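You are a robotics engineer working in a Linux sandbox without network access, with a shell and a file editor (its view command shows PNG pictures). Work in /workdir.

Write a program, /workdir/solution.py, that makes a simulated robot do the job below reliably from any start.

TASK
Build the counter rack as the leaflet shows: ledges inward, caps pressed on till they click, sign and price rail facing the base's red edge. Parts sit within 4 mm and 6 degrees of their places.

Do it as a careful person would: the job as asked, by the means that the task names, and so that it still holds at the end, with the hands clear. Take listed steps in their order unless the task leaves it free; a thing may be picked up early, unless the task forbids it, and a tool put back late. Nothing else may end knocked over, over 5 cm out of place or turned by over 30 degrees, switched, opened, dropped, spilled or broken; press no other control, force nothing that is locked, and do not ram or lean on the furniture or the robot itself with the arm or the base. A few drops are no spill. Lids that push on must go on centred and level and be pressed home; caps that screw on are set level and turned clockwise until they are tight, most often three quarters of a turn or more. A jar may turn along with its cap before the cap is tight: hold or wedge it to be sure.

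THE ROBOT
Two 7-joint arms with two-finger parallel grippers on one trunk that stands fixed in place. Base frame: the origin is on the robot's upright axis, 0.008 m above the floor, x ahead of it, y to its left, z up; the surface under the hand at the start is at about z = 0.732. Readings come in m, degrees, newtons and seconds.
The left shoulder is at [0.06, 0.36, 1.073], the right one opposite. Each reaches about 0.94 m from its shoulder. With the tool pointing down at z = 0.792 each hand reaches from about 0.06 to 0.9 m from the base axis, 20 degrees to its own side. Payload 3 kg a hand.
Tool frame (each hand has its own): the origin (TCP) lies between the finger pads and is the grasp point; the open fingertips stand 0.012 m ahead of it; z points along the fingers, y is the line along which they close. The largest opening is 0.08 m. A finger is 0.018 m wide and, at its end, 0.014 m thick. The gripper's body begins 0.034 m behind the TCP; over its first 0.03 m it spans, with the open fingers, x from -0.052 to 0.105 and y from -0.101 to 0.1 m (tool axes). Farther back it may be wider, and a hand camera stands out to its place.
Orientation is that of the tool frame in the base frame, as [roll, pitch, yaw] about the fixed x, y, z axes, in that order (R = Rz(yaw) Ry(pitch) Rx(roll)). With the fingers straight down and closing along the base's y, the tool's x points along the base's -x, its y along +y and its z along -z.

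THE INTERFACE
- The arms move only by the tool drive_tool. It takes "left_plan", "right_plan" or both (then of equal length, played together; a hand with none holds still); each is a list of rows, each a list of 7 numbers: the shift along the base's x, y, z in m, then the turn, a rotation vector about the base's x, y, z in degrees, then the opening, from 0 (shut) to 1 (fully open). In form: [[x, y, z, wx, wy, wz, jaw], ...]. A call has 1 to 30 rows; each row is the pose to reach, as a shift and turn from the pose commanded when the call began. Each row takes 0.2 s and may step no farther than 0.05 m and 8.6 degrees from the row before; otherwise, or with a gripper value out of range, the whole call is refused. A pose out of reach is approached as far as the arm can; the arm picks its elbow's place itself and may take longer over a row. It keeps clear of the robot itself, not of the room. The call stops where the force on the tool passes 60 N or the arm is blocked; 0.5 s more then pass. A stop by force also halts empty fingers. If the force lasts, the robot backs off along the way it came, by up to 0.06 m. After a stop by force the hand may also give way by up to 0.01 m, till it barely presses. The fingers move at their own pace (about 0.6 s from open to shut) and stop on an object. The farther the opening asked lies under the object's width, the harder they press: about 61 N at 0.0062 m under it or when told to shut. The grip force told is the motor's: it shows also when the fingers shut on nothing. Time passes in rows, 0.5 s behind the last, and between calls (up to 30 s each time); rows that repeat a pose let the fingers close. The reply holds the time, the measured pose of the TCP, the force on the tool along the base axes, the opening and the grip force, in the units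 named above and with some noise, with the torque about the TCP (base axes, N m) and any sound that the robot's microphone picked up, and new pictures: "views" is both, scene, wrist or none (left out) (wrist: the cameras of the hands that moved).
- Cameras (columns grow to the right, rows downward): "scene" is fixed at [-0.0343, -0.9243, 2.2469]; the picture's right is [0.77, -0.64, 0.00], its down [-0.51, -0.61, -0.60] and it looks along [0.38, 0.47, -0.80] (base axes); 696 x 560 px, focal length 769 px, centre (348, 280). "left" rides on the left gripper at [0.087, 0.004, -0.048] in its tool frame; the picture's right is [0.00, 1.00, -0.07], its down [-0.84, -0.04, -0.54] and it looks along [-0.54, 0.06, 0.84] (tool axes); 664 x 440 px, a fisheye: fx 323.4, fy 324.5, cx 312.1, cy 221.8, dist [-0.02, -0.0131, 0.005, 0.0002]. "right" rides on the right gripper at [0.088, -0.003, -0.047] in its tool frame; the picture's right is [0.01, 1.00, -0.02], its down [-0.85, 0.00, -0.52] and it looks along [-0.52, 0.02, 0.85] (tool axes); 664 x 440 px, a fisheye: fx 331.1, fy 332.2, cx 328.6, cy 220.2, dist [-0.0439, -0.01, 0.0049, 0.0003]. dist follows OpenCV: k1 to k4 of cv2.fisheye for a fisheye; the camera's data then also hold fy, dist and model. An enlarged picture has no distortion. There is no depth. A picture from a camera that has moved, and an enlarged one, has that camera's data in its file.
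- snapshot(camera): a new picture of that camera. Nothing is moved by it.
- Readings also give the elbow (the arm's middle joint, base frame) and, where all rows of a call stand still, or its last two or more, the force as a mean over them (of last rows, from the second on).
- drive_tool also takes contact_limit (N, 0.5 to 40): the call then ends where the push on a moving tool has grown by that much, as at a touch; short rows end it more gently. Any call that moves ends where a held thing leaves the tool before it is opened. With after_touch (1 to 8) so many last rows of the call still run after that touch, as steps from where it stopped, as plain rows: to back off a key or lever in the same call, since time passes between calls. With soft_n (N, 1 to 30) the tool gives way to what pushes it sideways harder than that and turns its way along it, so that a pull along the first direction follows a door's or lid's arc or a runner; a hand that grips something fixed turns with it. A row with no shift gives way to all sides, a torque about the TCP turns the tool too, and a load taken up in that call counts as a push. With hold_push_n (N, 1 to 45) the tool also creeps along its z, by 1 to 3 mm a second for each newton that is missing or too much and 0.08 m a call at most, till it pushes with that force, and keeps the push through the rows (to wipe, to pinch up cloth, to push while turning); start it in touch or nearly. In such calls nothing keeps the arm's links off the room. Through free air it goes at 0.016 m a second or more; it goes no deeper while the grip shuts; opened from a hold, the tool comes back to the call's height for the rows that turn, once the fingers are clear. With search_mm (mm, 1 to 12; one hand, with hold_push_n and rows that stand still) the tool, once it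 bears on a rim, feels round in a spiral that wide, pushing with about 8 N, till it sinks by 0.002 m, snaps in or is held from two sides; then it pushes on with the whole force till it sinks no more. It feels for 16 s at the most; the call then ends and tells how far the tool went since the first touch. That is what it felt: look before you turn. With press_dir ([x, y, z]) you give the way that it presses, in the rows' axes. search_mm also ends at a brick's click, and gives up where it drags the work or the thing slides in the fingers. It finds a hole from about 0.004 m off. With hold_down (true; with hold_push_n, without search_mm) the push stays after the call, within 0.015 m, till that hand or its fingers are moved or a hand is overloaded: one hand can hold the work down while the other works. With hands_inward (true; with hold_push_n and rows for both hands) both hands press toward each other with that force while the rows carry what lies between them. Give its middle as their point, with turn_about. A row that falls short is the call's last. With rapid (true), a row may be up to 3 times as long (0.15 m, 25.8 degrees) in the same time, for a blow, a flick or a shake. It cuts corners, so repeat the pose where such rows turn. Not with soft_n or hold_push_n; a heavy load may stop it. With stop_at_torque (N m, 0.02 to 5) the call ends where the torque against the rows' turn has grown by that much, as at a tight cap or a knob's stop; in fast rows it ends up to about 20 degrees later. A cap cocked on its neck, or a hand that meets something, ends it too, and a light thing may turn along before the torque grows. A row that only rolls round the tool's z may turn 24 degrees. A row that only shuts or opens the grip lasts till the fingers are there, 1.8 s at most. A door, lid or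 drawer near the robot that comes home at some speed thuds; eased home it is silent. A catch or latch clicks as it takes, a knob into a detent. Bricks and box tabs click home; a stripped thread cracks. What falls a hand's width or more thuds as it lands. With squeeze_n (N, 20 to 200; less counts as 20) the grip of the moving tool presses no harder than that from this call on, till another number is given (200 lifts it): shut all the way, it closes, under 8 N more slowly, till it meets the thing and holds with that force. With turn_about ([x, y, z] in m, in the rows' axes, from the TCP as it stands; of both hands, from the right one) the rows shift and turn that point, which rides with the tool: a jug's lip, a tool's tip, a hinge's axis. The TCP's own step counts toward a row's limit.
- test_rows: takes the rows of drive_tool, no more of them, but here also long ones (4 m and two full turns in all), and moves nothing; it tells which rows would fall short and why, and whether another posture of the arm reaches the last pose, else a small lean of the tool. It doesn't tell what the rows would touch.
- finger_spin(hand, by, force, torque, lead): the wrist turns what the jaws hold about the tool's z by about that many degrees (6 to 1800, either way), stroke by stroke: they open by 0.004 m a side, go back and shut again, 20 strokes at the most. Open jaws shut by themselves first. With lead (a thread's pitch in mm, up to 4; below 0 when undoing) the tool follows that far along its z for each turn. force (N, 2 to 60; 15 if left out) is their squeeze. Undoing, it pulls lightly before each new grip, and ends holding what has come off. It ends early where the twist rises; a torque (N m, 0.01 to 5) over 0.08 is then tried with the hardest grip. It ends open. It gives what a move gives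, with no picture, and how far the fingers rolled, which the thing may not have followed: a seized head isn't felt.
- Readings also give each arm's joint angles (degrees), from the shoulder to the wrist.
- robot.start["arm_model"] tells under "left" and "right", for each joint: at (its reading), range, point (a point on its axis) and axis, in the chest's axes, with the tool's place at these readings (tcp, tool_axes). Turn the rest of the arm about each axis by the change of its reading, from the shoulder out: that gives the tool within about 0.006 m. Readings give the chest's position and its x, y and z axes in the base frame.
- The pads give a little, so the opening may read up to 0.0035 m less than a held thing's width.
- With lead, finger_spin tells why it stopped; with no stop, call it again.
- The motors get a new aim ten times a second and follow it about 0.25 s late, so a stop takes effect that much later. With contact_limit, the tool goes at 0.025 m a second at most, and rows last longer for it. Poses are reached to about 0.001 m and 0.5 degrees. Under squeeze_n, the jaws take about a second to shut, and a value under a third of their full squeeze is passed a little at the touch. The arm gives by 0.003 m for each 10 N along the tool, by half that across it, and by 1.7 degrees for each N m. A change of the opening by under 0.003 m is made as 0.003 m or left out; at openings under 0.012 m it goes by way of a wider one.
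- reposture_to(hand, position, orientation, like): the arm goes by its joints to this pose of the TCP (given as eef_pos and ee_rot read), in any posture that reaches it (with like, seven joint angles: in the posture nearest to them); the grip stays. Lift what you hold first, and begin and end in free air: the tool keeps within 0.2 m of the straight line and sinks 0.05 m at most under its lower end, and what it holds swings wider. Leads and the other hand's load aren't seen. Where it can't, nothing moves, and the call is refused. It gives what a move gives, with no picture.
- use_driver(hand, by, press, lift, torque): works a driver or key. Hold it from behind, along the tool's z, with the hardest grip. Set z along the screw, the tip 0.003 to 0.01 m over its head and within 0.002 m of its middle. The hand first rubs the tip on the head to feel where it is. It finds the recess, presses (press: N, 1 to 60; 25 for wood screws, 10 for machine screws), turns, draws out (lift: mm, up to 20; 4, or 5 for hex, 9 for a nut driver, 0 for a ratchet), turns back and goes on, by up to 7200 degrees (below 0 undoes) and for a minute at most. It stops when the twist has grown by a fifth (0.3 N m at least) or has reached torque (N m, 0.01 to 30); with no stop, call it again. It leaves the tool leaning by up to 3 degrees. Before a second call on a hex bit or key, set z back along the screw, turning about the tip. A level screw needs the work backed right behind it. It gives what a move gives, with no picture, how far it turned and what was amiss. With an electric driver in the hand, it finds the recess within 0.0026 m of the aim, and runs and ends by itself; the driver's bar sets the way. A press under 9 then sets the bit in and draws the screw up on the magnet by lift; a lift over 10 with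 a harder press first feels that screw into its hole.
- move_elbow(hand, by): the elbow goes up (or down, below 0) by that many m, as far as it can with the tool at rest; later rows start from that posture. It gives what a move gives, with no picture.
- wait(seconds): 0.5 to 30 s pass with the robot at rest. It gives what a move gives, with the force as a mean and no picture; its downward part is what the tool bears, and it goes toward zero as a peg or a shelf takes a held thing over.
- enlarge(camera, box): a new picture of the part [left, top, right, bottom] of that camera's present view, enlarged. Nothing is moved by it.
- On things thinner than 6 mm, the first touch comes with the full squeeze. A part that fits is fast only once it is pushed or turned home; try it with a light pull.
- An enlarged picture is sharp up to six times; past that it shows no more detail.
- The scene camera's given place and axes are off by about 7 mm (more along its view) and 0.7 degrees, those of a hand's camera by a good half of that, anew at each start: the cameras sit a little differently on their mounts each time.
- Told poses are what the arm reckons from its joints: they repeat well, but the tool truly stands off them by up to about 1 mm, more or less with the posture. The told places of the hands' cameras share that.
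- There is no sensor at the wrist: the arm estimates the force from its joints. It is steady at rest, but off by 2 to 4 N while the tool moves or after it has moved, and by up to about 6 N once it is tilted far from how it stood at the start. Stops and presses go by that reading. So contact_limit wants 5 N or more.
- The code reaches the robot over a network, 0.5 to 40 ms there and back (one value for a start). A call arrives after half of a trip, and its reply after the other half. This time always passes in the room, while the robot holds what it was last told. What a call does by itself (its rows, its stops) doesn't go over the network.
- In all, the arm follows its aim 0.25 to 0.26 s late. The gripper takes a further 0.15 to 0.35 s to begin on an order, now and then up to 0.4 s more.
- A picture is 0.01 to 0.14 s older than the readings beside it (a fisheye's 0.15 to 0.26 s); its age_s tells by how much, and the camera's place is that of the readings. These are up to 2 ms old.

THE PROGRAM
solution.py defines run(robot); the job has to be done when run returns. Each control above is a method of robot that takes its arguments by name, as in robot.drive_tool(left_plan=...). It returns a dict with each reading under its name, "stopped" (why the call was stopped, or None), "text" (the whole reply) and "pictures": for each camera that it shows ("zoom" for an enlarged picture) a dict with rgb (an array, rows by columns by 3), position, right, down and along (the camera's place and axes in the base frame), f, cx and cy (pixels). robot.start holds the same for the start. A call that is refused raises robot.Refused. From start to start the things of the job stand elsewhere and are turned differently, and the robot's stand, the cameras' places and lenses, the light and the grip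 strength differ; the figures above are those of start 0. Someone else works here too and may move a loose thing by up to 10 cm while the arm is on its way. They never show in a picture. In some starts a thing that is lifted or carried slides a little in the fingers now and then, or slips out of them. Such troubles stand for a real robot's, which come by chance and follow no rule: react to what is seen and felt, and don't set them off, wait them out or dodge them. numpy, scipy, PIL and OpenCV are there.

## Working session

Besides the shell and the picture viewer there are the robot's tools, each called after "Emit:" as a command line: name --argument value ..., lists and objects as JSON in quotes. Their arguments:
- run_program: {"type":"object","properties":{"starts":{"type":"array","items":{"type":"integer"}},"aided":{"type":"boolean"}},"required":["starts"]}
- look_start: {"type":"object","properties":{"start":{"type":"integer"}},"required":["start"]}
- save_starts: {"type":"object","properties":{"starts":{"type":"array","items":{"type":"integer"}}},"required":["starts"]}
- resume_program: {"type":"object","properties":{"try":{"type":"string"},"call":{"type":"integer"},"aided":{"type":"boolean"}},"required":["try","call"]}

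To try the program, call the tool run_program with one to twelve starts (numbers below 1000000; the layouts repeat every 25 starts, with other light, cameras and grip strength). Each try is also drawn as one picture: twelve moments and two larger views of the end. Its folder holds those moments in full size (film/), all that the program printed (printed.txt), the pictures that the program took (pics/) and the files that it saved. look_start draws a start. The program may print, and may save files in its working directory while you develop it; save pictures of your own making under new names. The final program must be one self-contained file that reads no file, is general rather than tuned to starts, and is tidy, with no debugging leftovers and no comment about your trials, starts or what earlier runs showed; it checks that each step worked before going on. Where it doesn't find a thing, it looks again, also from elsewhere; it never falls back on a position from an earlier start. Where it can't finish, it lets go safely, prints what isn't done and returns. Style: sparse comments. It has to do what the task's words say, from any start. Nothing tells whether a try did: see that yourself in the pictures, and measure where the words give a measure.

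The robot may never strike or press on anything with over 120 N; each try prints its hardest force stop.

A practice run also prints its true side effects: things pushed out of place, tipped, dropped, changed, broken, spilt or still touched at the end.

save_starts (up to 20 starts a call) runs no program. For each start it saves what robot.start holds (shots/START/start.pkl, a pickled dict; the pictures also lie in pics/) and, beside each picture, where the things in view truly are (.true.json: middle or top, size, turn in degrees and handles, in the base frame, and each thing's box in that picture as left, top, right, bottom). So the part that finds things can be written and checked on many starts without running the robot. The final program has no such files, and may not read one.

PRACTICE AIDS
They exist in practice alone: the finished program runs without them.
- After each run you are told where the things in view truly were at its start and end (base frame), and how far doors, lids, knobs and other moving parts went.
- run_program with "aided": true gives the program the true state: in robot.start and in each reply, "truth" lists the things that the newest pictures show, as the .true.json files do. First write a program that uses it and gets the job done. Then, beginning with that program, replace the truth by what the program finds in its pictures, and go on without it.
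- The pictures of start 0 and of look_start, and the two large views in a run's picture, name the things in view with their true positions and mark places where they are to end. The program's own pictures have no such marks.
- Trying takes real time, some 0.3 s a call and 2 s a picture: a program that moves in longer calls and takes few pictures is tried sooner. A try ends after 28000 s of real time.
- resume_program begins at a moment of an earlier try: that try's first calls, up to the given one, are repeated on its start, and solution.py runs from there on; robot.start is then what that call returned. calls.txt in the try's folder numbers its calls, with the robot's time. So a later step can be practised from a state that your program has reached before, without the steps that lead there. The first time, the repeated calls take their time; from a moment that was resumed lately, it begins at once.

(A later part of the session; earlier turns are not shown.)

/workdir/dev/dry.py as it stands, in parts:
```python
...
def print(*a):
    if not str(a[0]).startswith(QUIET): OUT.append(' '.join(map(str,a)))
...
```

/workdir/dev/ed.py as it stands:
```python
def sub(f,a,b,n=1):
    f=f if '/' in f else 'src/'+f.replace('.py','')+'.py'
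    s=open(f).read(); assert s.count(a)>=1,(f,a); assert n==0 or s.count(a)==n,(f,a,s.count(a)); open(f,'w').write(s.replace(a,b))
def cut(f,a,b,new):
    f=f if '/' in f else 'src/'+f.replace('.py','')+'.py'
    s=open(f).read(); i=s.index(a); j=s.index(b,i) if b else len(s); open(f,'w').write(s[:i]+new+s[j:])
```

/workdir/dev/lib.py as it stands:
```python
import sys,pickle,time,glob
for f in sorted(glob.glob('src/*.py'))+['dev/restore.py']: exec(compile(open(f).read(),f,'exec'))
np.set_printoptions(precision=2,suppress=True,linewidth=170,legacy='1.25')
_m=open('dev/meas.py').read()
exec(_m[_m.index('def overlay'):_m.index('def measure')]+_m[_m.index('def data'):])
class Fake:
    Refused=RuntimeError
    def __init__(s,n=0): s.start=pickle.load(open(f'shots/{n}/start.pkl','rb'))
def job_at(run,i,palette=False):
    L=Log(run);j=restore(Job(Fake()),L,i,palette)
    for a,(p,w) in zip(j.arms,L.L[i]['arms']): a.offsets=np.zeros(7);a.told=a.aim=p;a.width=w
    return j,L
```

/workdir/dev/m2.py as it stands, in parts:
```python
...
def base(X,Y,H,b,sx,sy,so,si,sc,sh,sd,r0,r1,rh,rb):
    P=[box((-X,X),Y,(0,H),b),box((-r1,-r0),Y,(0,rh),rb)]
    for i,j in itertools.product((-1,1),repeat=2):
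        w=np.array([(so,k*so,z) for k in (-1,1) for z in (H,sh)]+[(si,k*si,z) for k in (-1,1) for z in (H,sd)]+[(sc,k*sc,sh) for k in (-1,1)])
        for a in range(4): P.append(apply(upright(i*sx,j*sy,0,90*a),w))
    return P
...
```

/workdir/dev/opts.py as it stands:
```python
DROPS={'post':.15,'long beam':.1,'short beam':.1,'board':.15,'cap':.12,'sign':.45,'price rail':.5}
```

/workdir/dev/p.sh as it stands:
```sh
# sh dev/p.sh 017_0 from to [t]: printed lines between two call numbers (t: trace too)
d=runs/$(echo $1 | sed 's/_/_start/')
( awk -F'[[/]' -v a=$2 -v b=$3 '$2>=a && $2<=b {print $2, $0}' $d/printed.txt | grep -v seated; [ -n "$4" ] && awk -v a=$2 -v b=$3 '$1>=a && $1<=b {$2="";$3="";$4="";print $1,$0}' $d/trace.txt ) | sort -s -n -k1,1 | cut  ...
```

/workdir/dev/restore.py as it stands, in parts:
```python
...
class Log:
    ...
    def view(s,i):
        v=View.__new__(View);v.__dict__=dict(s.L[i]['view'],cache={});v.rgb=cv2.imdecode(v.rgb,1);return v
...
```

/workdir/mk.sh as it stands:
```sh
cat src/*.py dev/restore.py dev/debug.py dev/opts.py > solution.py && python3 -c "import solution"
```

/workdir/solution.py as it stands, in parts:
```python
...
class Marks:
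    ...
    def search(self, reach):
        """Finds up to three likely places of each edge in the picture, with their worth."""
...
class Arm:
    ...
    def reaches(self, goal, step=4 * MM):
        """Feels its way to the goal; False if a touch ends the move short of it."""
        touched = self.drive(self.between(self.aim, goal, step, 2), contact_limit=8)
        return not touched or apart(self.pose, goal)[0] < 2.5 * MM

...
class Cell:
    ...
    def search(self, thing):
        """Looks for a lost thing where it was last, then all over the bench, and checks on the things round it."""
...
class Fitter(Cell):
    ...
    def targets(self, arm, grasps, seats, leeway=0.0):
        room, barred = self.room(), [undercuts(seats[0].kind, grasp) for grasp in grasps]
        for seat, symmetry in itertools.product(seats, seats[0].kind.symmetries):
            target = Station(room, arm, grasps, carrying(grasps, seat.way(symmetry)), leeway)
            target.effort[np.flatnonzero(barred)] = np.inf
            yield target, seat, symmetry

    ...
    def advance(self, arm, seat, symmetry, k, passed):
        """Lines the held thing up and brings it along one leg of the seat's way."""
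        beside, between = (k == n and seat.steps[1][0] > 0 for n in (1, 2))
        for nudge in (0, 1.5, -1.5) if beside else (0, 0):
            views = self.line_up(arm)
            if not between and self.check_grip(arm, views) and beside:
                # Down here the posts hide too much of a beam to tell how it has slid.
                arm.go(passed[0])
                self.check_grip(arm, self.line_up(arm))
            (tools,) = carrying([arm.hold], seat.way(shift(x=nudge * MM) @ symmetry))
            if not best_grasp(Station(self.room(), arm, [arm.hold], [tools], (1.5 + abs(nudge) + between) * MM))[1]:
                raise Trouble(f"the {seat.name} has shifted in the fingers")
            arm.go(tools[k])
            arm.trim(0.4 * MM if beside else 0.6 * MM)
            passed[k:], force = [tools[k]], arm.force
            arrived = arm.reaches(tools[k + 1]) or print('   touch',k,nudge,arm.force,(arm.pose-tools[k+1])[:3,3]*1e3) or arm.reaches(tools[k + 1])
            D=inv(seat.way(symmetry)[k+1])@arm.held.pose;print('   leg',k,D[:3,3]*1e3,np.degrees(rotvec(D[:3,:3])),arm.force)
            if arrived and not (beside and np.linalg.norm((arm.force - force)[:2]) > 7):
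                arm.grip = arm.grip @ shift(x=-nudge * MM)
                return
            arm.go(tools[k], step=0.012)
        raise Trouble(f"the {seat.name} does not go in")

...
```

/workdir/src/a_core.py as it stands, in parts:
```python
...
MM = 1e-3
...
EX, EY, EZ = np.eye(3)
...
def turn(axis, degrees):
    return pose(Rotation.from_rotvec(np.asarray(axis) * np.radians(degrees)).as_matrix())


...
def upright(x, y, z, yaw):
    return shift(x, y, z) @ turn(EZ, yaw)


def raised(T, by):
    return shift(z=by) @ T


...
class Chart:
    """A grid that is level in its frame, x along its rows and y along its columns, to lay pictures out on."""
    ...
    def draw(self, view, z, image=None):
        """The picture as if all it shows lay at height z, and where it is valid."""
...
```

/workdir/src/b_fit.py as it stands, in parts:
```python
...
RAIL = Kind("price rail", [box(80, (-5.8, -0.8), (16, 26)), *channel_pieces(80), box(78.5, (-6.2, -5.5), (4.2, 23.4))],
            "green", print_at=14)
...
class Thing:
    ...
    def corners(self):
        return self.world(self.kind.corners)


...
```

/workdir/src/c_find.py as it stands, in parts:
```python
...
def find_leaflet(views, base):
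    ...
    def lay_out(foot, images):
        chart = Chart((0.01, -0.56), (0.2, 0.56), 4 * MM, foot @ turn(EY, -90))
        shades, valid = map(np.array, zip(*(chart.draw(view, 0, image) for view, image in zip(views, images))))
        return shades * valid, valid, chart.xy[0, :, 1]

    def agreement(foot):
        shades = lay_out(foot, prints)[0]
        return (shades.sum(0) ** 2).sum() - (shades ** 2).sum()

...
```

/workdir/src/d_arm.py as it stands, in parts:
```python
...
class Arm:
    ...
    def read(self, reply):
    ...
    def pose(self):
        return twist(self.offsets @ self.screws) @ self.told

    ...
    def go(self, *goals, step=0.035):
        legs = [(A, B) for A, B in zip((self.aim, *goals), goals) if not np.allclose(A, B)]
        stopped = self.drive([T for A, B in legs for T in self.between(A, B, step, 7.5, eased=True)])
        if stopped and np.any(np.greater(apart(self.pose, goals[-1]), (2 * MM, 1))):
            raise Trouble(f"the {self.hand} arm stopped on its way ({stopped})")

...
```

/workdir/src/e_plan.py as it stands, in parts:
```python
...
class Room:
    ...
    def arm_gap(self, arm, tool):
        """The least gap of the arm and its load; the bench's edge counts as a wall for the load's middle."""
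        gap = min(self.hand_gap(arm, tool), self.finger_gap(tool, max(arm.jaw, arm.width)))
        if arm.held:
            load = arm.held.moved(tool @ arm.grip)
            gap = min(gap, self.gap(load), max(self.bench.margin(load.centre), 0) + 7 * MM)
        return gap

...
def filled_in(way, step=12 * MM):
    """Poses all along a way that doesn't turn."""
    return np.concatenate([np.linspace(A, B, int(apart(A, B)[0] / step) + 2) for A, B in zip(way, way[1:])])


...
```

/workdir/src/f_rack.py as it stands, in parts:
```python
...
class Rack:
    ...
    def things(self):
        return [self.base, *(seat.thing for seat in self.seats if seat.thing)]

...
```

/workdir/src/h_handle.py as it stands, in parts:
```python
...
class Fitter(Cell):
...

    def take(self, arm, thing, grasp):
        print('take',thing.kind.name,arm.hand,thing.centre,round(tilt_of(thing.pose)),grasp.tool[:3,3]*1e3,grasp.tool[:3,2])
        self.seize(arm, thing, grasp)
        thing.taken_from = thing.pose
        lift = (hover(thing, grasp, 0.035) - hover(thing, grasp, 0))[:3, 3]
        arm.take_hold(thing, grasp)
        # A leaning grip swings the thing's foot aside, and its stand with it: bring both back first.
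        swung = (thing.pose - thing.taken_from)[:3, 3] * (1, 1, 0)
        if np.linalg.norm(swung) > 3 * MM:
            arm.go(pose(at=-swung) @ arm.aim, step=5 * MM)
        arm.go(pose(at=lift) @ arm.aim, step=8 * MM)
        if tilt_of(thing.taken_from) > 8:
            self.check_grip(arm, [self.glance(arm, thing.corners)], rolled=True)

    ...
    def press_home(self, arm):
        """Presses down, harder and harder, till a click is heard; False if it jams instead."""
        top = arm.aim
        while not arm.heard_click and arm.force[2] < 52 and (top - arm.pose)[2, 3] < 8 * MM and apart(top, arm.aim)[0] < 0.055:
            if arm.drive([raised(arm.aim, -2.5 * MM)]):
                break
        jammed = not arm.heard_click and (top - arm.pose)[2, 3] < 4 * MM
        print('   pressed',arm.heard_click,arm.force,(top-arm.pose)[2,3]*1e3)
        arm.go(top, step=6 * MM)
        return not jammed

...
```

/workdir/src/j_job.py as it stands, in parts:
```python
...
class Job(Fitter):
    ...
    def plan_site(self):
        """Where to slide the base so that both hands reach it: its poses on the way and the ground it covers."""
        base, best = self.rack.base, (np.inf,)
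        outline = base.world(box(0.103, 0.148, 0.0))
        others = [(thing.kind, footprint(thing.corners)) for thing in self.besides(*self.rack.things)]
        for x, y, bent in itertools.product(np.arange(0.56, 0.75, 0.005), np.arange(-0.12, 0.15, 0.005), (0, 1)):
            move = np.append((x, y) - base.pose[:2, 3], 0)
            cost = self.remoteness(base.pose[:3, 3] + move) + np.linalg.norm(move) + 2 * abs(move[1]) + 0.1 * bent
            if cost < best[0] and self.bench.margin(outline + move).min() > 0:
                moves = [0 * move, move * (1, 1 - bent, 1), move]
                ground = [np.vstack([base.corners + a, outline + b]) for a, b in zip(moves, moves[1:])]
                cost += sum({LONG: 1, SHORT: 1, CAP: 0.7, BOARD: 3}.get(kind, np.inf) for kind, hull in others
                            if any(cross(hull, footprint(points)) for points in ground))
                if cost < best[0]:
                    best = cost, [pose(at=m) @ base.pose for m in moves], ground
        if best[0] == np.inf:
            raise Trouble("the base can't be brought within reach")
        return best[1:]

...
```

View /workdir/pics/m1.png

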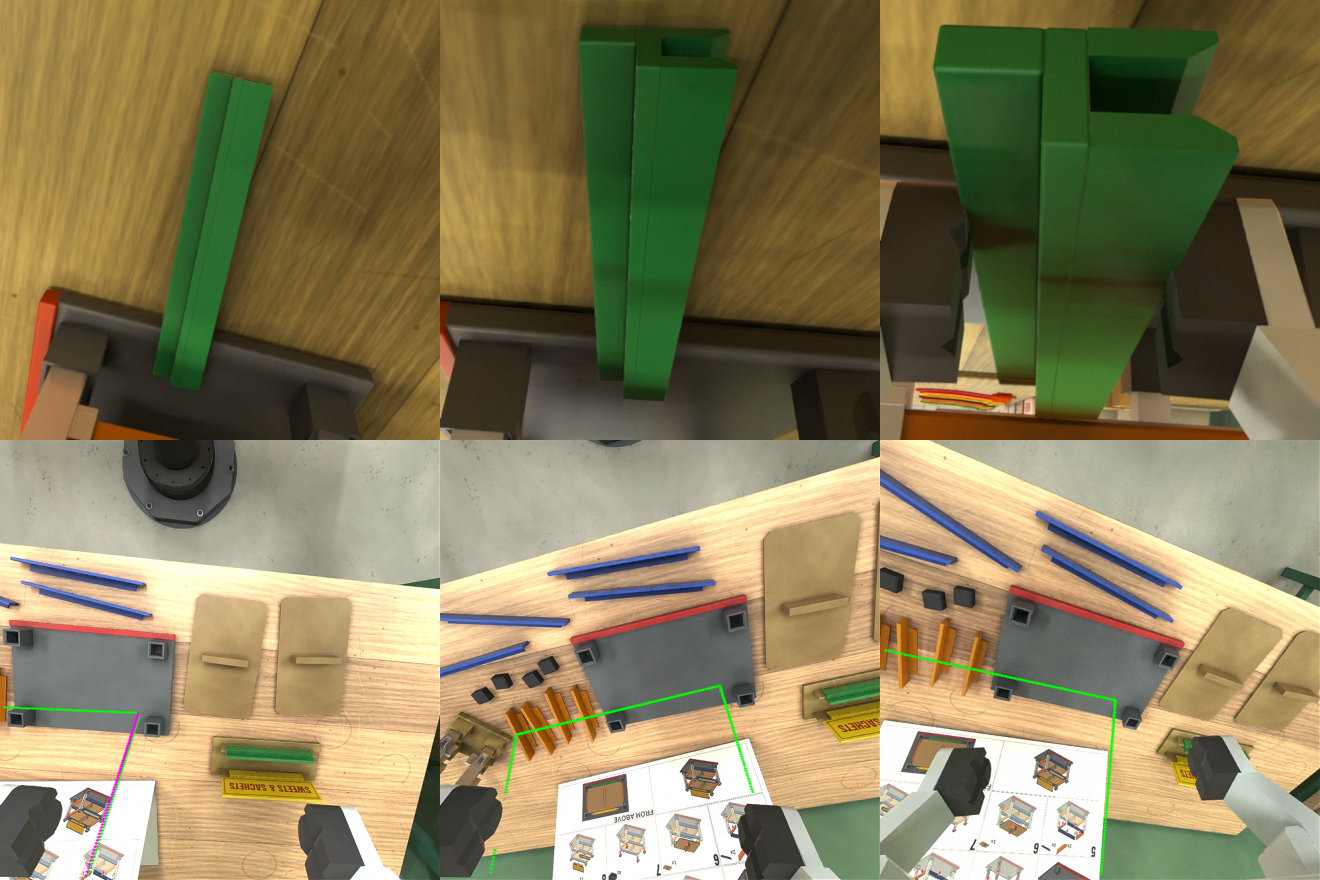

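```bash
cd /workdir && export OMP_NUM_THREADS=1 && grep -n "def press_home" -A14 data/src_bak5/h_handle.py; grep -h "pressed" runs/034_*/printed.txt | cut -c1-70 | awk '{print $3,$4,$5,$6,$7,$8}' | tr '\n' ';'; sh dev/p.sh 034_75 872 886 t;  sh dev/p.sh 033_60 955 976 t; cat dev/leaf.py
```

```text
137:    def press_home(self, arm):
138-        """Presses down, harder and harder, till a click is heard."""
139-        top = arm.aim
140-        while not arm.heard_click and arm.force[2] < 48 and (top - arm.pose)[2, 3] < 5 * MM and apart(top, arm.aim)[0] < 0.04:
141-            if arm.drive([raised(arm.aim, -2.5 * MM)]):
142-                break
143-        print('   pressed',arm.heard_click,arm.force,(top-arm.pose)[2,3]*1e3)
144-        arm.go(top, step=6 * MM)
145-        return arm.heard_click
146-
147-    def press_with_tips(self, arm, cap):
148-        tool = pose(arm.aim[:3, :3], cap.frame(z=16)[:3, 3]) @ shift(z=-12 * MM)
149-        arm.set_jaw(0.0)
150-        arm.go(raised(tool, 0.012))
151-        arm.reaches(tool, 2 * MM)
True [ 1. 0.2 29.7] 1.2192562269778273;True [-1.5 1.1 32.4] 2.096944587323568 ;False [-2.4 2.2 14.4] 7.219124271403365 ;True [-6.4 -2.8 35.8] 1.851882926210524 ;True [-4.5 0.2 26.7] 8.170247252670016 ;True [-0.7 -1.2 8.7] 0.46256451787440866 ;True [-3.8 -1.5 33.1] 0.4769285517728372 ;True [-1.5 -0.6 16.3] 0.21748383332031995 ;True [ 0.7 -0.4 16.5] 0.575678276365954;True [-3.4 -3. 17.5] 0.5639452551738922 ;True [-3.3 -2.7 16.4] 0.7652909712161371 ;True [ 0.6 -3.1 11.7] 0.6422204202212178;True [-1.6 -2.3 14.6] 0.526116196620352 ;True [-0.4 -0.8 37.3] 1.0104067544871587 ;True [ 1.8 -2.6 25. ];True [ 1. -2.7 32.5] 1.4969109975835337;True [ 0.9 -2.4 35.5] 0.6700237074633852;True [-2.6 -3.1 24.8] 0.9506770564231548 ;True [-3.4 -3.1 17.6] 1.4011937675101338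 ;True [-3.2 -0.9 22.3] 0.7782161565480505 ;True [-4.4 -3.1 26.4] 5.181241483282695 ;True [-4.4 -2. 16.8] 0.2884310425560477 ;True [-3.1 1.6 12.9] 0.5822209682859736 ;True [-3.8 0.1 24.8] 0.761395364567985 ;True [-2.7 -1.4 21.3] 0.19688777914428357 ;872    right [0.7493, 0.0634, 0.9735] [-2.0, 1.3, -2.2] 0.023
[874/178]    track 0.68 0.65 [-0.03  0.1 ] 0.36 0.08
[874/178]    grip 0.86 [0.89 0.77] [-0.32 -0.15  0.35] [ 0.03  0.1  -0.07]
875    right [0.7505, 0.063, 0.9732] [-1.7, 0.3, -2.2] 0.023
[876/178]    leg 0 [-0.46 -0.08 -0.04] [-0.25  0.12  0.25] [-0.7 -0.4  1.7]
876    right [0.7508, 0.0632, 0.9425] [-0.7, -0.4, 1.7] 0.023
877    right [0.7508, 0.0632, 0.9425] [-0.6, -0.4, 1.7] 0.023
[879/180]    track 0.76 0.70 [0.27 0.57] 0.02 0.11
[879/180]    grip 0.83 [0.88 0.71] [-0.3   0.18  0.04] [-0.01 -0.14 -0.01]
880    right [0.7508, 0.0632, 0.9426] [-0.5, -0.1, 1.6] 0.023
[881/180]    leg 1 [-0.45 -0.64  0.23] [-0.09 -0.04 -0.07] [-1.7  1.7  1.3]
881    right [0.7514, 0.0641, 0.9287] [-1.7, 1.7, 1.3] 0.023
882    right [0.7515, 0.064, 0.9286] [-1.6, 1.8, 5.0] 0.023
883    right [0.7519, 0.0639, 0.9286] [-1.8, 1.4, 7.7] 0.023
884    right [0.752, 0.0643, 0.9286] [-3.2, 1.6, 11.6] 0.023
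885    right [0.7522, 0.064, 0.9286] [-3.2, 1.8, 14.1] 0.023
886    right [0.7523, 0.0642, 0.9285] [-3.3, 1.7, 16.9] 0.023
955    left [0.7029, 0.1037, 0.9685] [2.5, -2.2, -0.3] 0.0218
956    right [0.3968, -0.4047, 1.1287] [3.1, 0.2, -2.4] 0.03
957    right [0.4136, -0.2599, 1.1579] [1.4, 2.7, -2.2] 0.03
958    right [0.4137, -0.2599, 1.1578] [1.6, 2.7, -2.2] 0.0797
959    right [0.4137, -0.2599, 1.1578] [1.6, 2.7, -2.1] 0.0797
[961/201]    track 0.78 0.79 [-0.32  0.03] 0.09 0.07
[961/201]    grip 0.83 [0.91 0.65] [-0.13  0.07 -0.42] [-0.18 -0.34  0.1 ]
962    left [0.7028, 0.1031, 0.9691] [0.5, -2.9, -0.4] 0.0218
963    left [0.7033, 0.1036, 0.9683] [0.7, -2.4, -0.6] 0.0218
[964/201]    leg 0 [-0.14 -0.02  0.04] [0.05 0.31 0.19] [ 1.4 -1.   1. ]
964    left [0.7033, 0.1038, 0.9379] [1.4, -1.0, 1.0] 0.0218
965    left [0.7033, 0.1038, 0.9381] [1.3, -1.0, 1.0] 0.0218
[967/203]    track 0.82 0.79 [-0.08 -0.16] 0.02 0.08
[967/203]    grip 0.85 [0.88 0.76] [-0.16  0.13  0.54] [-0.12 -0.32  0.07]
968    left [0.7033, 0.1038, 0.9381] [1.3, -0.9, 1.0] 0.0218
969    left [0.7041, 0.1036, 0.9383] [1.4, -1.7, 0.6] 0.0218
[970/203]    leg 1 [0.32 0.6  0.2 ] [ 0.19 -0.18 -0.3 ] [ 1.8 -2.4  1.7]
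970    left [0.7045, 0.1037, 0.9246] [1.8, -2.4, 1.7] 0.0218
[971/203]   HEARD ['heard: snap']
[971/203]    pressed True [ 1.1 -1.5  4.8] 0.7001534632330442
971    left [0.7043, 0.1038, 0.9237] [1.1, -1.5, 4.8] 0.0218 heard: snap
972    left [0.7041, 0.1041, 0.9239] [1.5, -1.7, 1.2] 0.0218
973    left [0.7042, 0.1036, 0.924] [1.7, -1.5, 1.2] 0.0298
974    left [0.7038, 0.104, 0.9689] [0.6, -2.5, 0.6] 0.0298
975    left [0.7038, 0.104, 0.9689] [0.4, -2.3, 0.4] 0.0298
# leaflet as found in all logs
exec(open('dev/lib.py').read())
import os
for d in sorted(glob.glob('runs/0[12378]*_start*'))[int(sys.argv[1])::2]:
    r=os.path.basename(d)
    if r[:3]<'017' or not os.path.exists(d+'/log.pkl'): continue
    L=Log(r)
    if len(L.L)<24 or 'sweep' not in L.L[0]['by']: continue
    t=find_leaflet([L.view(i) for i in range(20)],L.things(21)[0])
    n=int(r.split('start')[1])
    print(n%25,r,(t.pose[:2,3]*1e3).round(),round(yaw_of(t.pose),1),round(t.scale,2))
```

```bash
cd /workdir && export OMP_NUM_THREADS=1 && python3 - <<'E'
exec(open('dev/ed.py').read())
sub('h_handle','''        jammed = not arm.heard_click and (top - arm.pose)[2, 3] < 4 * MM
''','''        sunk = (top - arm.pose)[2, 3]
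''')
sub('h_handle','''        arm.go(top, step=6 * MM)
        return not jammed
''','''        arm.go(raised(top, min(0.5 * MM - sunk, 0)), step=6 * MM)
        return arm.heard_click or sunk > 4 * MM
''')
sub('h_handle','''        arm.go(pose(at=lift) @ arm.aim, step=8 * MM)
        if tilt_of''','''        arm.go(*self.way_out(arm, lift), step=8 * MM)
        if tilt_of''')
sub('h_handle','''    def take(self, arm, thing, grasp):''','''    def way_out(self, arm, lift):
        """Tool poses that lift what was just seized, after drawing it out from under anything that overhangs it."""
        room = self.room()

        def least_gap(*moves):
            way = filled_in([pose(at=move) @ arm.aim for move in moves], 5 * MM)
            return min(room.arm_gap(arm, T) for T in way)

        if least_gap(0.2 * lift, lift, lift + 0.06 * EZ) < -MM:
            for length, up, yaw in itertools.product(np.arange(0.01, 0.16, 0.015), (0.1, 0.4), range(0, 360, 20)):
                out = length * turn(EZ, yaw)[:3, 0]
                if least_gap(up * lift, up * lift + out) > -0.5 * MM and least_gap(up * lift + out, out + 0.2 * EZ) > MM:
                    return [pose(at=move) @ arm.aim for move in (up * lift, up * lift + out, lift + out)]
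        return [pose(at=lift) @ arm.aim]

    def take(self, arm, thing, grasp):''')
sub('j_job','''        if best[0] == np.inf:
''','''        if best[0] == np.inf:
            self.palette = None
''')
E
sh mk.sh; grep -n "def gaps" -A10 src/b_fit.py; cat > /tmp/t75.py <<'E'
exec(open('dev/lib.py').read())
j,L=job_at('034_75',208)
rail=[t for t in j.things if t.kind is RAIL][0];a=j.arms[0]
a.grip=L.L[209]['grip'];a.held=rail;a.told=a.aim=rail.pose@inv(a.grip);a.width=.0253;a.jaw=0
room=j.room();print([round(room.arm_gap(a,raised(a.aim,z))*1e3,1) for z in np.arange(0,.1,.005)])
t=time.time();print([(T-a.aim)[:3,3]*1e3 for T in j.way_out(a,.035*EZ)],time.time()-t)
E
python3 /tmp/t75.py
```

```text
73:    def gaps(self, points):
74-        """At least how far each point is outside the shape."""
75-        heights = self.planes[:, :3] @ np.float32(points).T + self.planes[:, 3:]
76-        return np.min([part.max(0) for part in np.split(heights, self.starts[1:])], axis=0)
77-
78-    def resting_poses(self):
79-        """The ways it can lie on a level top, its middle over the origin and its length along x."""
80-        planes = np.unique(ConvexHull(self.corners).equations.round(6) + 0.0, axis=0)
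81-        normals, depths = planes[:, :3], -planes[:, :3] @ self.centre - planes[:, 3]
82-        length, poses = self.length, []
83-        for k in np.argsort(normals[:, 2]):
[0.0, 5.0, 10.0, 15.0, 12.2, 7.9, 3.3, -0.5, -1.0, -2.0, -1.2, -1.1, -1.1, -2.4, 0.8, 5.7, 10.5, 15.4, 20.4, 25.0]
[array([0. , 0. , 3.5]), array([7.66, 6.43, 3.5 ]), array([ 7.66,  6.43, 35.  ])] 0.10158801078796387
```

```bash
cd /workdir && export OMP_NUM_THREADS=1 && python3 - <<'E'
exec(open('dev/ed.py').read())
sub('h_handle','if least_gap(0.2 * lift, lift, lift + 0.06 * EZ) < -MM:','if not arm.held.in_stand and least_gap(0.3 * lift, lift, lift + 0.06 * EZ) < 0:')
sub('h_handle','out + 0.2 * EZ) > MM:','out + 0.2 * EZ) > 2 * MM:')
sub('h_handle','least_gap(up * lift + out, out + 0.2 * EZ) > 2 * MM','least_gap(0.4 * lift + out, 0.2 * EZ + out) > 6 * MM')
E
sh mk.sh; python3 /tmp/t75.py | tail -1
cat > dev/leaf2.py <<'E'
exec(open('dev/lib.py').read())
import os
def scan(views,base,mode):
    greys = [np.log(np.float32(view.rgb).mean(2) + 12) for view in views]
    prints = [cv2.GaussianBlur(grey, (0, 0), 3) - cv2.GaussianBlur(grey, (0, 0), 12) for grey in greys]
    lo=.01
    if mode: prints=[np.tanh(p/.04) for p in prints];lo=.04
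    def ag(foot):
        chart = Chart((lo, -0.56), (0.2, 0.56), 4 * MM, foot @ turn(EY, -90))
        s, v = map(np.array, zip(*(chart.draw(view, 0, image) for view, image in zip(views, prints))));s=s*v
        if mode==2: return ((s.sum(0)**2-(s**2).sum(0))/(v.sum(0)+2)).sum()
        return (s.sum(0) ** 2).sum() - (s ** 2).sum()
    X=np.arange(-0.03, 0.24, 5 * MM)
    A=np.array([max(ag(upright(base.corners[:, 0].max() + x, 0, base.pose[2, 3], yaw) @ turn(EY, 30)) for yaw in range(-12, 13, 2)) for x in X])
    k=A.argmax();return '%4.0f %.1f'%(X[k]*1e3,A[k]/A[np.abs(X-X[k])>.04].max())
for r in sys.argv[1:]:
    L=Log(r);V=[L.view(i) for i in range(20)];b=L.things(21)[0]
    print(r,*[scan(V,b,m) for m in (0,1,2)],sep=' | ',flush=True)
E
ls -d runs/0{27,33,34}_start* | sed 's,runs/,,;s,start,,' | xargs -n11 -P2 python3 dev/leaf2.py
```

```text
[array([0. , 0. , 3.5]), array([19.15, 16.07,  3.5 ]), array([19.15, 16.07, 35.  ])] 1.0792431831359863
033_58 |   70 1.2 |   70 1.6 |   70 2.0
027_110 |  100 1.6 |  100 1.6 |  100 1.6
027_129 |   45 1.5 |   45 1.4 |   45 1.5
033_60 |  100 1.3 |  100 1.5 |  100 1.5
033_61 |   60 1.5 |   60 1.4 |   60 1.6
027_134 |  105 1.2 |  105 1.2 |  105 1.5
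034_75 |   70 1.5 |   70 1.4 |   70 1.6
027_157 |   95 1.6 |   95 1.9 |   95 1.9
034_77 |  120 2.5 |  120 1.6 |  120 1.6
027_26 |   60 2.0 |   60 1.9 |   60 1.9
034_78 |  130 1.6 |  130 1.7 |  130 1.8
027_33 |   70 2.0 |   70 1.8 |   70 1.9
034_80 |   50 1.6 |   50 1.5 |   50 1.5
027_36 |   60 1.3 |   60 1.3 |   60 1.4
034_81 |  135 1.8 |  130 1.9 |  135 1.8
033_50 |   70 1.4 |   70 1.5 |   70 1.7
034_83 |   70 1.5 |   70 1.8 |   70 1.9
033_51 |   60 2.4 |   60 1.9 |   60 2.0
034_84 |  -30 1.3 |  105 1.1 |  105 1.5
033_54 |   45 1.4 |   45 1.4 |   45 1.6
033_57 |   95 2.5 |   95 2.3 |   95 2.2
```

```bash
cd /workdir && export OMP_NUM_THREADS=1 && python3 - <<'E'
exec(open('dev/ed.py').read())
sub('c_find','''    prints = [cv2.GaussianBlur(grey, (0, 0), 3) - cv2.GaussianBlur(grey, (0, 0), 12) for grey in greys]''','''    prints = [np.tanh(25 * (cv2.GaussianBlur(grey, (0, 0), 3) - cv2.GaussianBlur(grey, (0, 0), 12))) for grey in greys]''')
sub('c_find','Chart((0.01, -0.56)','Chart((0.04, -0.56)')
sub('c_find','''        shades = lay_out(foot, prints)[0]
        return (shades.sum(0) ** 2).sum() - (shades ** 2).sum()''','''        shades, valid, _ = lay_out(foot, prints)
        return ((shades.sum(0) ** 2 - (shades ** 2).sum(0)) / (valid.sum(0) + 2)).sum()''')
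sub('c_find','np.arange(-0.03, 0.24, 5 * MM)','np.arange(0.01, 0.22, 5 * MM)')
E
sh mk.sh; (python3 dev/leaf.py 0 > /tmp/a.txt & python3 dev/leaf.py 1 >/tmp/b.txt; wait); sort -n /tmp/a.txt /tmp/b.txt | sed 's/_start/_/;s/\. */ /g' | awk '{a[$1]=a[$1]" | "$0} END{for(k in a) print a[k]}' | sed 's/  */ /g' | cut -c1-400
```

```text
 | 0 017_0 [935 -0 ] -4 0 1 07 | 0 033_50 [935 -0 ] -4 0 1 07
 | 1 018_26 [954 2 ] 2 0 1 08 | 1 027_26 [954 2 ] 2 0 1 08 | 1 028_176 [953 4 ] 2 0 1 09
 | 2 017_2 [991 76 ] 2 0 1 05 | 2 018_27 [991 76 ] 2 0 1 05 | 2 028_52 [991 76 ] 2 0 1 05 | 2 034_77 [991 76 ] 2 0 1 05
 | 3 017_3 [1004 56 ] -4 0 0 93
 | 4 018_29 [912 78 ] 2 0 1 02 | 4 032_54 [912 78 ] 2 0 1 02 | 4 033_54 [912 78 ] 2 0 1 02
 | 5 017_5 [955 182 ] 4 0 1 08 | 5 028_55 [955 182 ] 4 0 1 08 | 5 034_80 [955 180 ] 4 0 1 07
 | 6 017_6 [963 158 ] 12 0 1 04
 | 7 018_32 [993 -28 ] 6 0 0 93
 | 8 032_58 [952 -6 ] -2 0 1 0 | 8 033_58 [952 -6 ] -2 0 1 0 | 8 034_83 [952 -4 ] -2 0 1 01
 | 9 017_9 [ 964 -108 ] 4 0 1 05 | 9 027_134 [ 964 -110 ] 4 0 1 06
 | 10 017_10 [964 -92 ] 0 0 1 07 | 10 018_10 [964 -92 ] 0 0 1 07 | 10 027_110 [961 -92 ] -2 0 1 07 | 10 032_60 [961 -90 ] -2 0 1 06
 | 11 018_36 [ 943 -158 ] 4 0 1 08 | 11 027_36 [ 943 -158 ] 4 0 1 08 | 11 033_61 [ 943 -158 ] 4 0 1 08Traceback (most recent call last):
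  File "/workdir/dev/leaf.py", line 9, in <module>
    t=find_leaflet([L.view(i) for i in range(20)],L.things(21)[0])
                                                  ~~~~~~~~~~~~^^^
IndexError: list index out of range
```

```bash
cd /workdir; ls runs/034_start75 | head; grep -n "print(\|before=" src/*.py | cut -c1-140; cat src/a_core.py
```

```text
calls.txt
film
film.png
log.pkl
pics
printed.txt
solution.py
trace.txt
src/c_find.py:156:        print('   located',kind.name,round(score,2),T[:2,3],round(worth,2))
src/c_hunt.py:146:    print('   hunt',kind.name,'%.2f %.2f'%(worth,haze.depth(best)),best.centre,round(tilt_of(best.pose)),'low %.1f'%(1e3*(
src/g_cell.py:186:            print('   jogged',round(worth,2),round(new_worth,2),(new.pose-thing.pose)[:2,3]*1e3)
src/g_cell.py:189:        print('   confirm',thing.kind.name,round(worth,2),(best.pose-thing.pose)[:2,3]*1e3,round(apart(thing.pose,best.pos
src/g_cell.py:247:        D=inv(seat.nearest(seen))@seen.pose;print('   seated',seat.name,round(worth,2),D[:3,3]*1e3,np.degrees(rotvec(D[:3,
src/g_cell.py:254:        before=self.rack.base.pose
src/g_cell.py:256:        print('   rack',round(worth,2),(self.rack.base.pose-before)[:2,3]*1e3,round(apart(self.rack.base.pose,before)[1],2
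src/h_handle.py:46:                print('   width %.1f %.1f'%(arm.width*1e3,grasp.width*1e3))
src/h_handle.py:70:        print('take',thing.kind.name,arm.hand,thing.centre,round(tilt_of(thing.pose)),grasp.tool[:3,3]*1e3,grasp.tool[:3,
src/h_handle.py:93:        print('rake',thing.kind.name,move*1e3,hooked[:3,3],hooked[:3,2],hooked[:3,0],round(hook.cost,1))
src/h_handle.py:150:            if slid_worth > worth + 0.1: print('   slid',round(worth,2),round(slid_worth,2),gains)
src/h_handle.py:153:        D=inv(tool)@best.pose@inv(arm.grip);print('   grip %.2f'%worth,np.array(each),D[:3,3]*1e3,np.degrees(rotvec(D[:3
src/h_handle.py:161:        before=self.rack.base.pose;aim=far.pose
src/h_handle.py:164:        print('   track %.2f %.2f'%(worth,support([far],self.rack.things[:5],self.things)),(self.rack.base.pose-before)[
src/h_handle.py:185:            arrived = arm.reaches(tools[k + 1]) or print('   touch',k,nudge,arm.force,(arm.pose-tools[k+1])[:3,3]*1e3) o
src/h_handle.py:186:            D=inv(seat.way(symmetry)[k+1])@arm.held.pose;print('   leg',k,D[:3,3]*1e3,np.degrees(rotvec(D[:3,:3])),arm.f
src/h_handle.py:200:        print('   pressed',arm.heard_click,arm.force,(top-arm.pose)[2,3]*1e3)
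src/h_handle.py:217:        print('mount',seat.name,arm.hand)
src/h_handle.py:251:        print('straighten',arm.hand,grasp.tool[:3,3]*1e3)
src/h_handle.py:294:        print('pass',place[:3,3],tools[0][:3,2],tools[1][:3,2],grasp.tool[:3,3]*1e3)
src/h_handle.py:305:        print('   width %.1f %.1f'%(taker.width*1e3,grasp.width*1e3),taker.force)
src/h_handle.py:354:        print('set down',thing.kind.name,place[:2,3],round(tilt_of(place)))
src/j_job.py:8:def footprint(points):
src/j_job.py:28:        base = footprint(self.rack.base.corners)
src/j_job.py:29:        found = [thing for thing in self.loose if tilt_of(thing.pose) > 8 or cross(footprint(thing.corners), base)]
src/j_job.py:33:        return any(cross(footprint(thing.corners), footprint(other.corners))
src/j_job.py:72:        others = [(thing.kind, footprint(thing.corners)) for thing in self.besides(*self.rack.things)]
src/j_job.py:80:                            if any(cross(hull, footprint(points)) for points in ground))
src/j_job.py:116:        print('base',base.pose[:2,3],[T[:2,3] for T in way[1:]],round(self.remoteness(way[-1][:3,3]),1))
src/j_job.py:118:            in_way = any(cross(footprint(thing.corners), footprint(points)) for points in ground)
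src/j_job.py:171:        print('   costs',np.round(costs,1).tolist())
src/j_job.py:257:                print(f"Setback: {trouble}")
src/j_job.py:258:                if not isinstance(trouble,Trouble): print(__import__('traceback').format_exc()[-900:])
src/j_job.py:275:                print(f"Setback: {trouble}")
src/j_job.py:283:        print("The rack is built.")
src/j_job.py:285:        print("Not done:", ", ".join(seat.name for seat in job.rack.seats if not seat.thing) or "the last check")
src/j_job.py:287:        print("Not done: the whole rack, as its parts were not found")
"""Builds the counter rack: posts, two tiers of beams and boards, caps, price rail and sign."""
import contextlib
import functools
import itertools
import re
from collections import defaultdict, namedtuple

import cv2
import numpy as np
from numpy.linalg import inv
from scipy import ndimage
from scipy.optimize import linear_sum_assignment
from scipy.sparse.csgraph import dijkstra
from scipy.spatial import ConvexHull, KDTree
from scipy.spatial.transform import Rotation

MM = 1e-3
HANDS = ("left", "right")
EX, EY, EZ = np.eye(3)


class Trouble(Exception):
    """A step did not work."""


# ---------------------------------------------------------------- poses

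def pose(rot=None, at=(0, 0, 0)):
    T = np.eye(4)
    if rot is not None:
        T[:3, :3] = rot
    T[:3, 3] = at
    return T


def shift(x=0.0, y=0.0, z=0.0):
    return pose(at=(x, y, z))


def turn(axis, degrees):
    return pose(Rotation.from_rotvec(np.asarray(axis) * np.radians(degrees)).as_matrix())


def twist(v):
    """Pose from a shift (m) and a rotation vector (rad)."""
    return pose(cv2.Rodrigues(np.array(v[3:6], float))[0], v[:3])


def apply(T, points):
    return np.asarray(points) @ T[:3, :3].T + T[:3, 3]


def rotvec(R):
    return Rotation.from_matrix(R).as_rotvec()


def apart(A, B):
    """Distance (m) and angle (degrees) between two poses."""
    cos = (np.trace(A[:3, :3].T @ B[:3, :3]) - 1) / 2
    return np.linalg.norm(A[:3, 3] - B[:3, 3]), np.degrees(np.arccos(np.clip(cos, -1, 1)))


def yaw_of(T):
    return np.degrees(np.arctan2(T[1, 0], T[0, 0]))


def tilt_of(T):
    return np.degrees(np.arccos(np.clip(T[2, 2], -1, 1)))


def upright(x, y, z, yaw):
    return shift(x, y, z) @ turn(EZ, yaw)


def raised(T, by):
    return shift(z=by) @ T


def wrap(angle, period=360):
    return (angle + period / 2) % period - period / 2


def first(items):
    return items[0]


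def unit(v):
    return v / np.maximum(np.linalg.norm(v, axis=-1, keepdims=True), 1e-12)


# ---------------------------------------------------------------- cameras

def sample(image, uv):
    """Bilinear lookup of any array of pixel positions."""
    flat = np.asarray(uv, np.float32).reshape(-1, 2)
    n = len(flat)
    flat = np.concatenate([flat, np.zeros((1024 - n % 1024, 2), np.float32)]).reshape(-1, 1024, 2)
    out = cv2.remap(image, flat, None, cv2.INTER_LINEAR, borderMode=cv2.BORDER_REPLICATE)
    return out.reshape((-1,) + image.shape[2:])[:n].reshape(uv.shape[:-1] + image.shape[2:])


class View:
    """A picture with its camera, and the state of the hand that carried the camera."""

    def __init__(self, picture, hand=None, tool=None, width=0.08, screws=np.zeros((7, 6))):
        self.rgb = np.ascontiguousarray(picture["rgb"])
        axes = np.stack([picture[k] for k in ("right", "down", "along")], axis=1)
        u, _, vt = np.linalg.svd(axes)
        self.told = pose(u @ vt, picture["position"])
        self.f = np.array([picture["f"], picture.get("fy", picture["f"])])
        self.c = np.array([picture["cx"], picture["cy"]]) - 0.25
        self.dist = picture["dist"] if picture.get("model") == "fisheye" else None
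        self.size = np.array(self.rgb.shape[1::-1])
        self.hand, self.tool, self.width, self.screws = hand, tool, width, screws
        self.cache, self.blockers = {}, []
        self.correct(np.eye(4))

    def correct(self, mount, offsets=np.zeros(7)):
        self.pose = twist(offsets @ self.screws) @ self.told @ mount
        self.eye = self.pose[:3, 3]

    def project(self, points):
        p = (np.asarray(points) - self.eye) @ self.pose[:3, :3]
        if self.dist is None:
            return p[..., :2] / np.maximum(p[..., 2:], 1e-4) * self.f + self.c
        r = np.maximum(np.linalg.norm(p[..., :2], axis=-1, keepdims=True), 1e-9)
        return p[..., :2] / r * self._bend(np.arctan2(r, p[..., 2:])) * self.f + self.c

    def _bend(self, angle):
        return angle * np.polyval([*self.dist[::-1], 1], np.minimum(angle, 1.5) ** 2)

    def rays(self, uv):
        q = (np.asarray(uv, float) - self.c) / self.f
        if self.dist is not None:
            r = np.maximum(np.linalg.norm(q, axis=-1, keepdims=True), 1e-9)
            angles = np.linspace(0, 1.4, 1400)
            q = q / r * np.tan(np.interp(r, self._bend(angles), angles))
        return unit(np.concatenate([q, np.ones_like(q[..., :1])], axis=-1)) @ self.pose[:3, :3].T

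    def on_level(self, uv, z):
        d = self.rays(uv)
        return self.eye + d * (z - self.eye[2]) / np.minimum(d[..., 2:], -1e-3)

    def inside(self, uv, margin=3):
        ok = np.all((uv > margin) & (uv < self.size - 1 - margin), axis=-1)
        if self.dist is not None:
            ok &= np.linalg.norm((uv - self.c) / self.f, axis=-1) < 0.95
        return ok


class Chart:
    """A grid that is level in its frame, x along its rows and y along its columns, to lay pictures out on."""

    def __init__(self, low, high, step, frame=np.eye(4)):
        self.low, self.step, self.frame = np.array(low[:2], float), step, frame
        self.shape = tuple(np.ceil((np.array(high[:2]) - self.low) / step).astype(int))
        self.xy = self.place(np.stack(np.indices(self.shape)[::-1], axis=-1))

    def place(self, uv):
        return self.low + np.asarray(uv)[..., ::-1] * self.step

    def pixel(self, xy):
        return ((np.asarray(xy)[..., :2] - self.low) / self.step)[..., ::-1]

    def draw(self, view, z, image=None):
        """The picture as if all it shows lay at height z, and where it is valid."""
        lens = np.array([[view.f[0], 0, view.c[0]], [0, view.f[1], view.c[1]], [0, 0, 1]])
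        T = inv(view.pose) @ self.frame @ shift(*self.low, z)
        H = lens @ (T[:3, [1, 0, 3]] * (self.step, self.step, 1))

        def warp(image, H):
            return cv2.warpPerspective(image, H, self.shape[::-1], flags=cv2.INTER_LINEAR | cv2.WARP_INVERSE_MAP)

        valid = warp(clear_part(view), np.diag([0.25, 0.25, 1]) @ H) == 255
        valid &= np.arange(self.shape[0])[:, None] * H[2, 1] + H[2, 2] > -np.arange(self.shape[1]) * H[2, 0]
        return warp(view.rgb if image is None else image, H), valid


def behind_hand(view, points):
    """Which points the camera's own gripper hides."""
    if view.tool is None:
        return np.zeros(points.shape[:-1], bool)
    to_tool = inv(view.tool)
    eye = apply(to_tool, view.eye)
    d = (apply(to_tool, points) - eye).astype(np.float32)
    d[np.abs(d) < 1e-7] = 1e-7
    w = view.width / 2
    boxes = [((-0.03, -0.105, -0.1), (0.023, 0.105, -0.033))]
    for side in (-1, 1):
        boxes.append(((-0.0105, side * (w - 0.0015), -0.012), (0.0105, side * (w + 0.017), 0.0135)))
        boxes.append(((-0.013, side * (w + 0.004), -0.04), (0.013, side * (w + 0.03), -0.004)))
    hidden = np.zeros(points.shape[:-1], bool)
    for a, b in boxes:
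        ta, tb = np.float32(a - eye) / d, np.float32(b - eye) / d
        enter, leave = np.minimum(ta, tb).max(-1), np.maximum(ta, tb).min(-1)
        hidden |= (enter < leave) & (enter < 1) & (leave > 0)
    return hidden


def clear_part(view):
    """Where the gripper leaves the picture free, at a quarter of its size."""
    if "clear" not in view.cache:
        uv = 4 * np.stack(np.indices(view.size[::-1] // 4)[::-1], axis=-1)
        clear = view.inside(uv, 0) & ~behind_hand(view, view.eye + view.rays(uv))
        view.cache["clear"] = clear.astype(np.uint8) * 255
    return view.cache["clear"]


def log_colour(rgb):
    """Redness, blueness and brightness, each as a logarithm."""
    r, g, b = np.moveaxis(np.log(np.asarray(rgb, np.float32) + 12), -1, 0)
    return np.stack([r - g, b - g, (r + g + b) / 3], axis=-1)


def wood_colour(colours):
    warm = colours[(colours[..., 0] - colours[..., 1] > 0.28) & (colours[..., 0] > 0.02)]
    return np.median(warm if len(warm) > 100 else colours.reshape(-1, 3), axis=0)
```

```bash
cd /workdir && export OMP_NUM_THREADS=1 && python3 - <<'E'
import re,glob
exec(open('dev/ed.py').read())
sub('h_handle','''            arrived = arm.reaches(tools[k + 1]) or print('   touch',k,nudge,arm.force,(arm.pose-tools[k+1])[:3,3]*1e3) or arm.reaches(tools[k + 1])
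''','''            # The force reading drifts, so a first touch may be false.
            arrived = arm.reaches(tools[k + 1]) or arm.reaches(tools[k + 1])
            if not arrived: print('   touch',k,nudge,arm.force,(arm.pose-tools[k+1])[:3,3]*1e3)
''')
for f in glob.glob('src/*.py'):
    L=open(f).read().split('\n')
    L=[l+'  #D' if re.search(r"(?<!foot)print\('|^\s*before=|__import__",l) else l for l in L]
    open(f,'w').write('\n'.join(L))
E
grep -c '#D$' src/*.py; cat > final.sh <<'E'
cat src/*.py | grep -v '#D$' > solution.py && python3 -c "import solution"
E
sh final.sh; wc solution.py; grep -n "[^t]print(" solution.py; python3 -m pyflakes solution.py 2>&1 | head; awk 'length>125' solution.py | wc -l; awk '{print length}' solution.py | sort -n | tail -3; python3 - <<'E'
import ast,re,collections
s=open('solution.py').read();t=ast.parse(s)
names=collections.Counter(re.findall(r'[A-Za-z_]\w*',s))
for n in ast.walk(t):
    if isinstance(n,(ast.FunctionDef,ast.ClassDef)) and names[n.name]<2: print('unused',n.name)
    if isinstance(n,ast.FunctionDef):
        st={x.id for x in ast.walk(n) if isinstance(x,ast.Name) and isinstance(x.ctx,ast.Store)}|{a.arg for a in n.args.args}
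        ld={x.id for x in ast.walk(n) if isinstance(x,ast.Name) and isinstance(x.ctx,ast.Load)}
        if st-ld-{'_','self'}: print(n.name,st-ld-{'_'})
at=collections.Counter((x.attr,type(x.ctx).__name__) for x in ast.walk(t) if isinstance(x,ast.Attribute))
print([a for a,c in at if c=='Store' and not at[a,'Load']])
for n in t.body:
    if isinstance(n,ast.Assign):
        for x in ast.walk(n.targets[0]):
            if isinstance(x,ast.Name) and names[x.id]<2: print('unused',x.id)
E
```

```text
src/a_core.py:0
src/b_fit.py:0
src/c_find.py:1
src/c_fine.py:0
src/c_hunt.py:1
src/d_arm.py:0
src/e_plan.py:0
src/f_rack.py:0
src/g_cell.py:5
src/h_handle.py:15
src/j_job.py:3
  2611  15696 130429 solution.py
2582:                print(f"Setback: {trouble}")
2599:                print(f"Setback: {trouble}")
2607:        print("The rack is built.")
2609:        print("Not done:", ", ".join(seat.name for seat in job.rack.seats if not seat.thing) or "the last check")
2611:        print("Not done: the whole rack, as its parts were not found")
python3.13: No module named pyflakes
7
127
128
131
tint_map {'light'}
unused run
['part']
```

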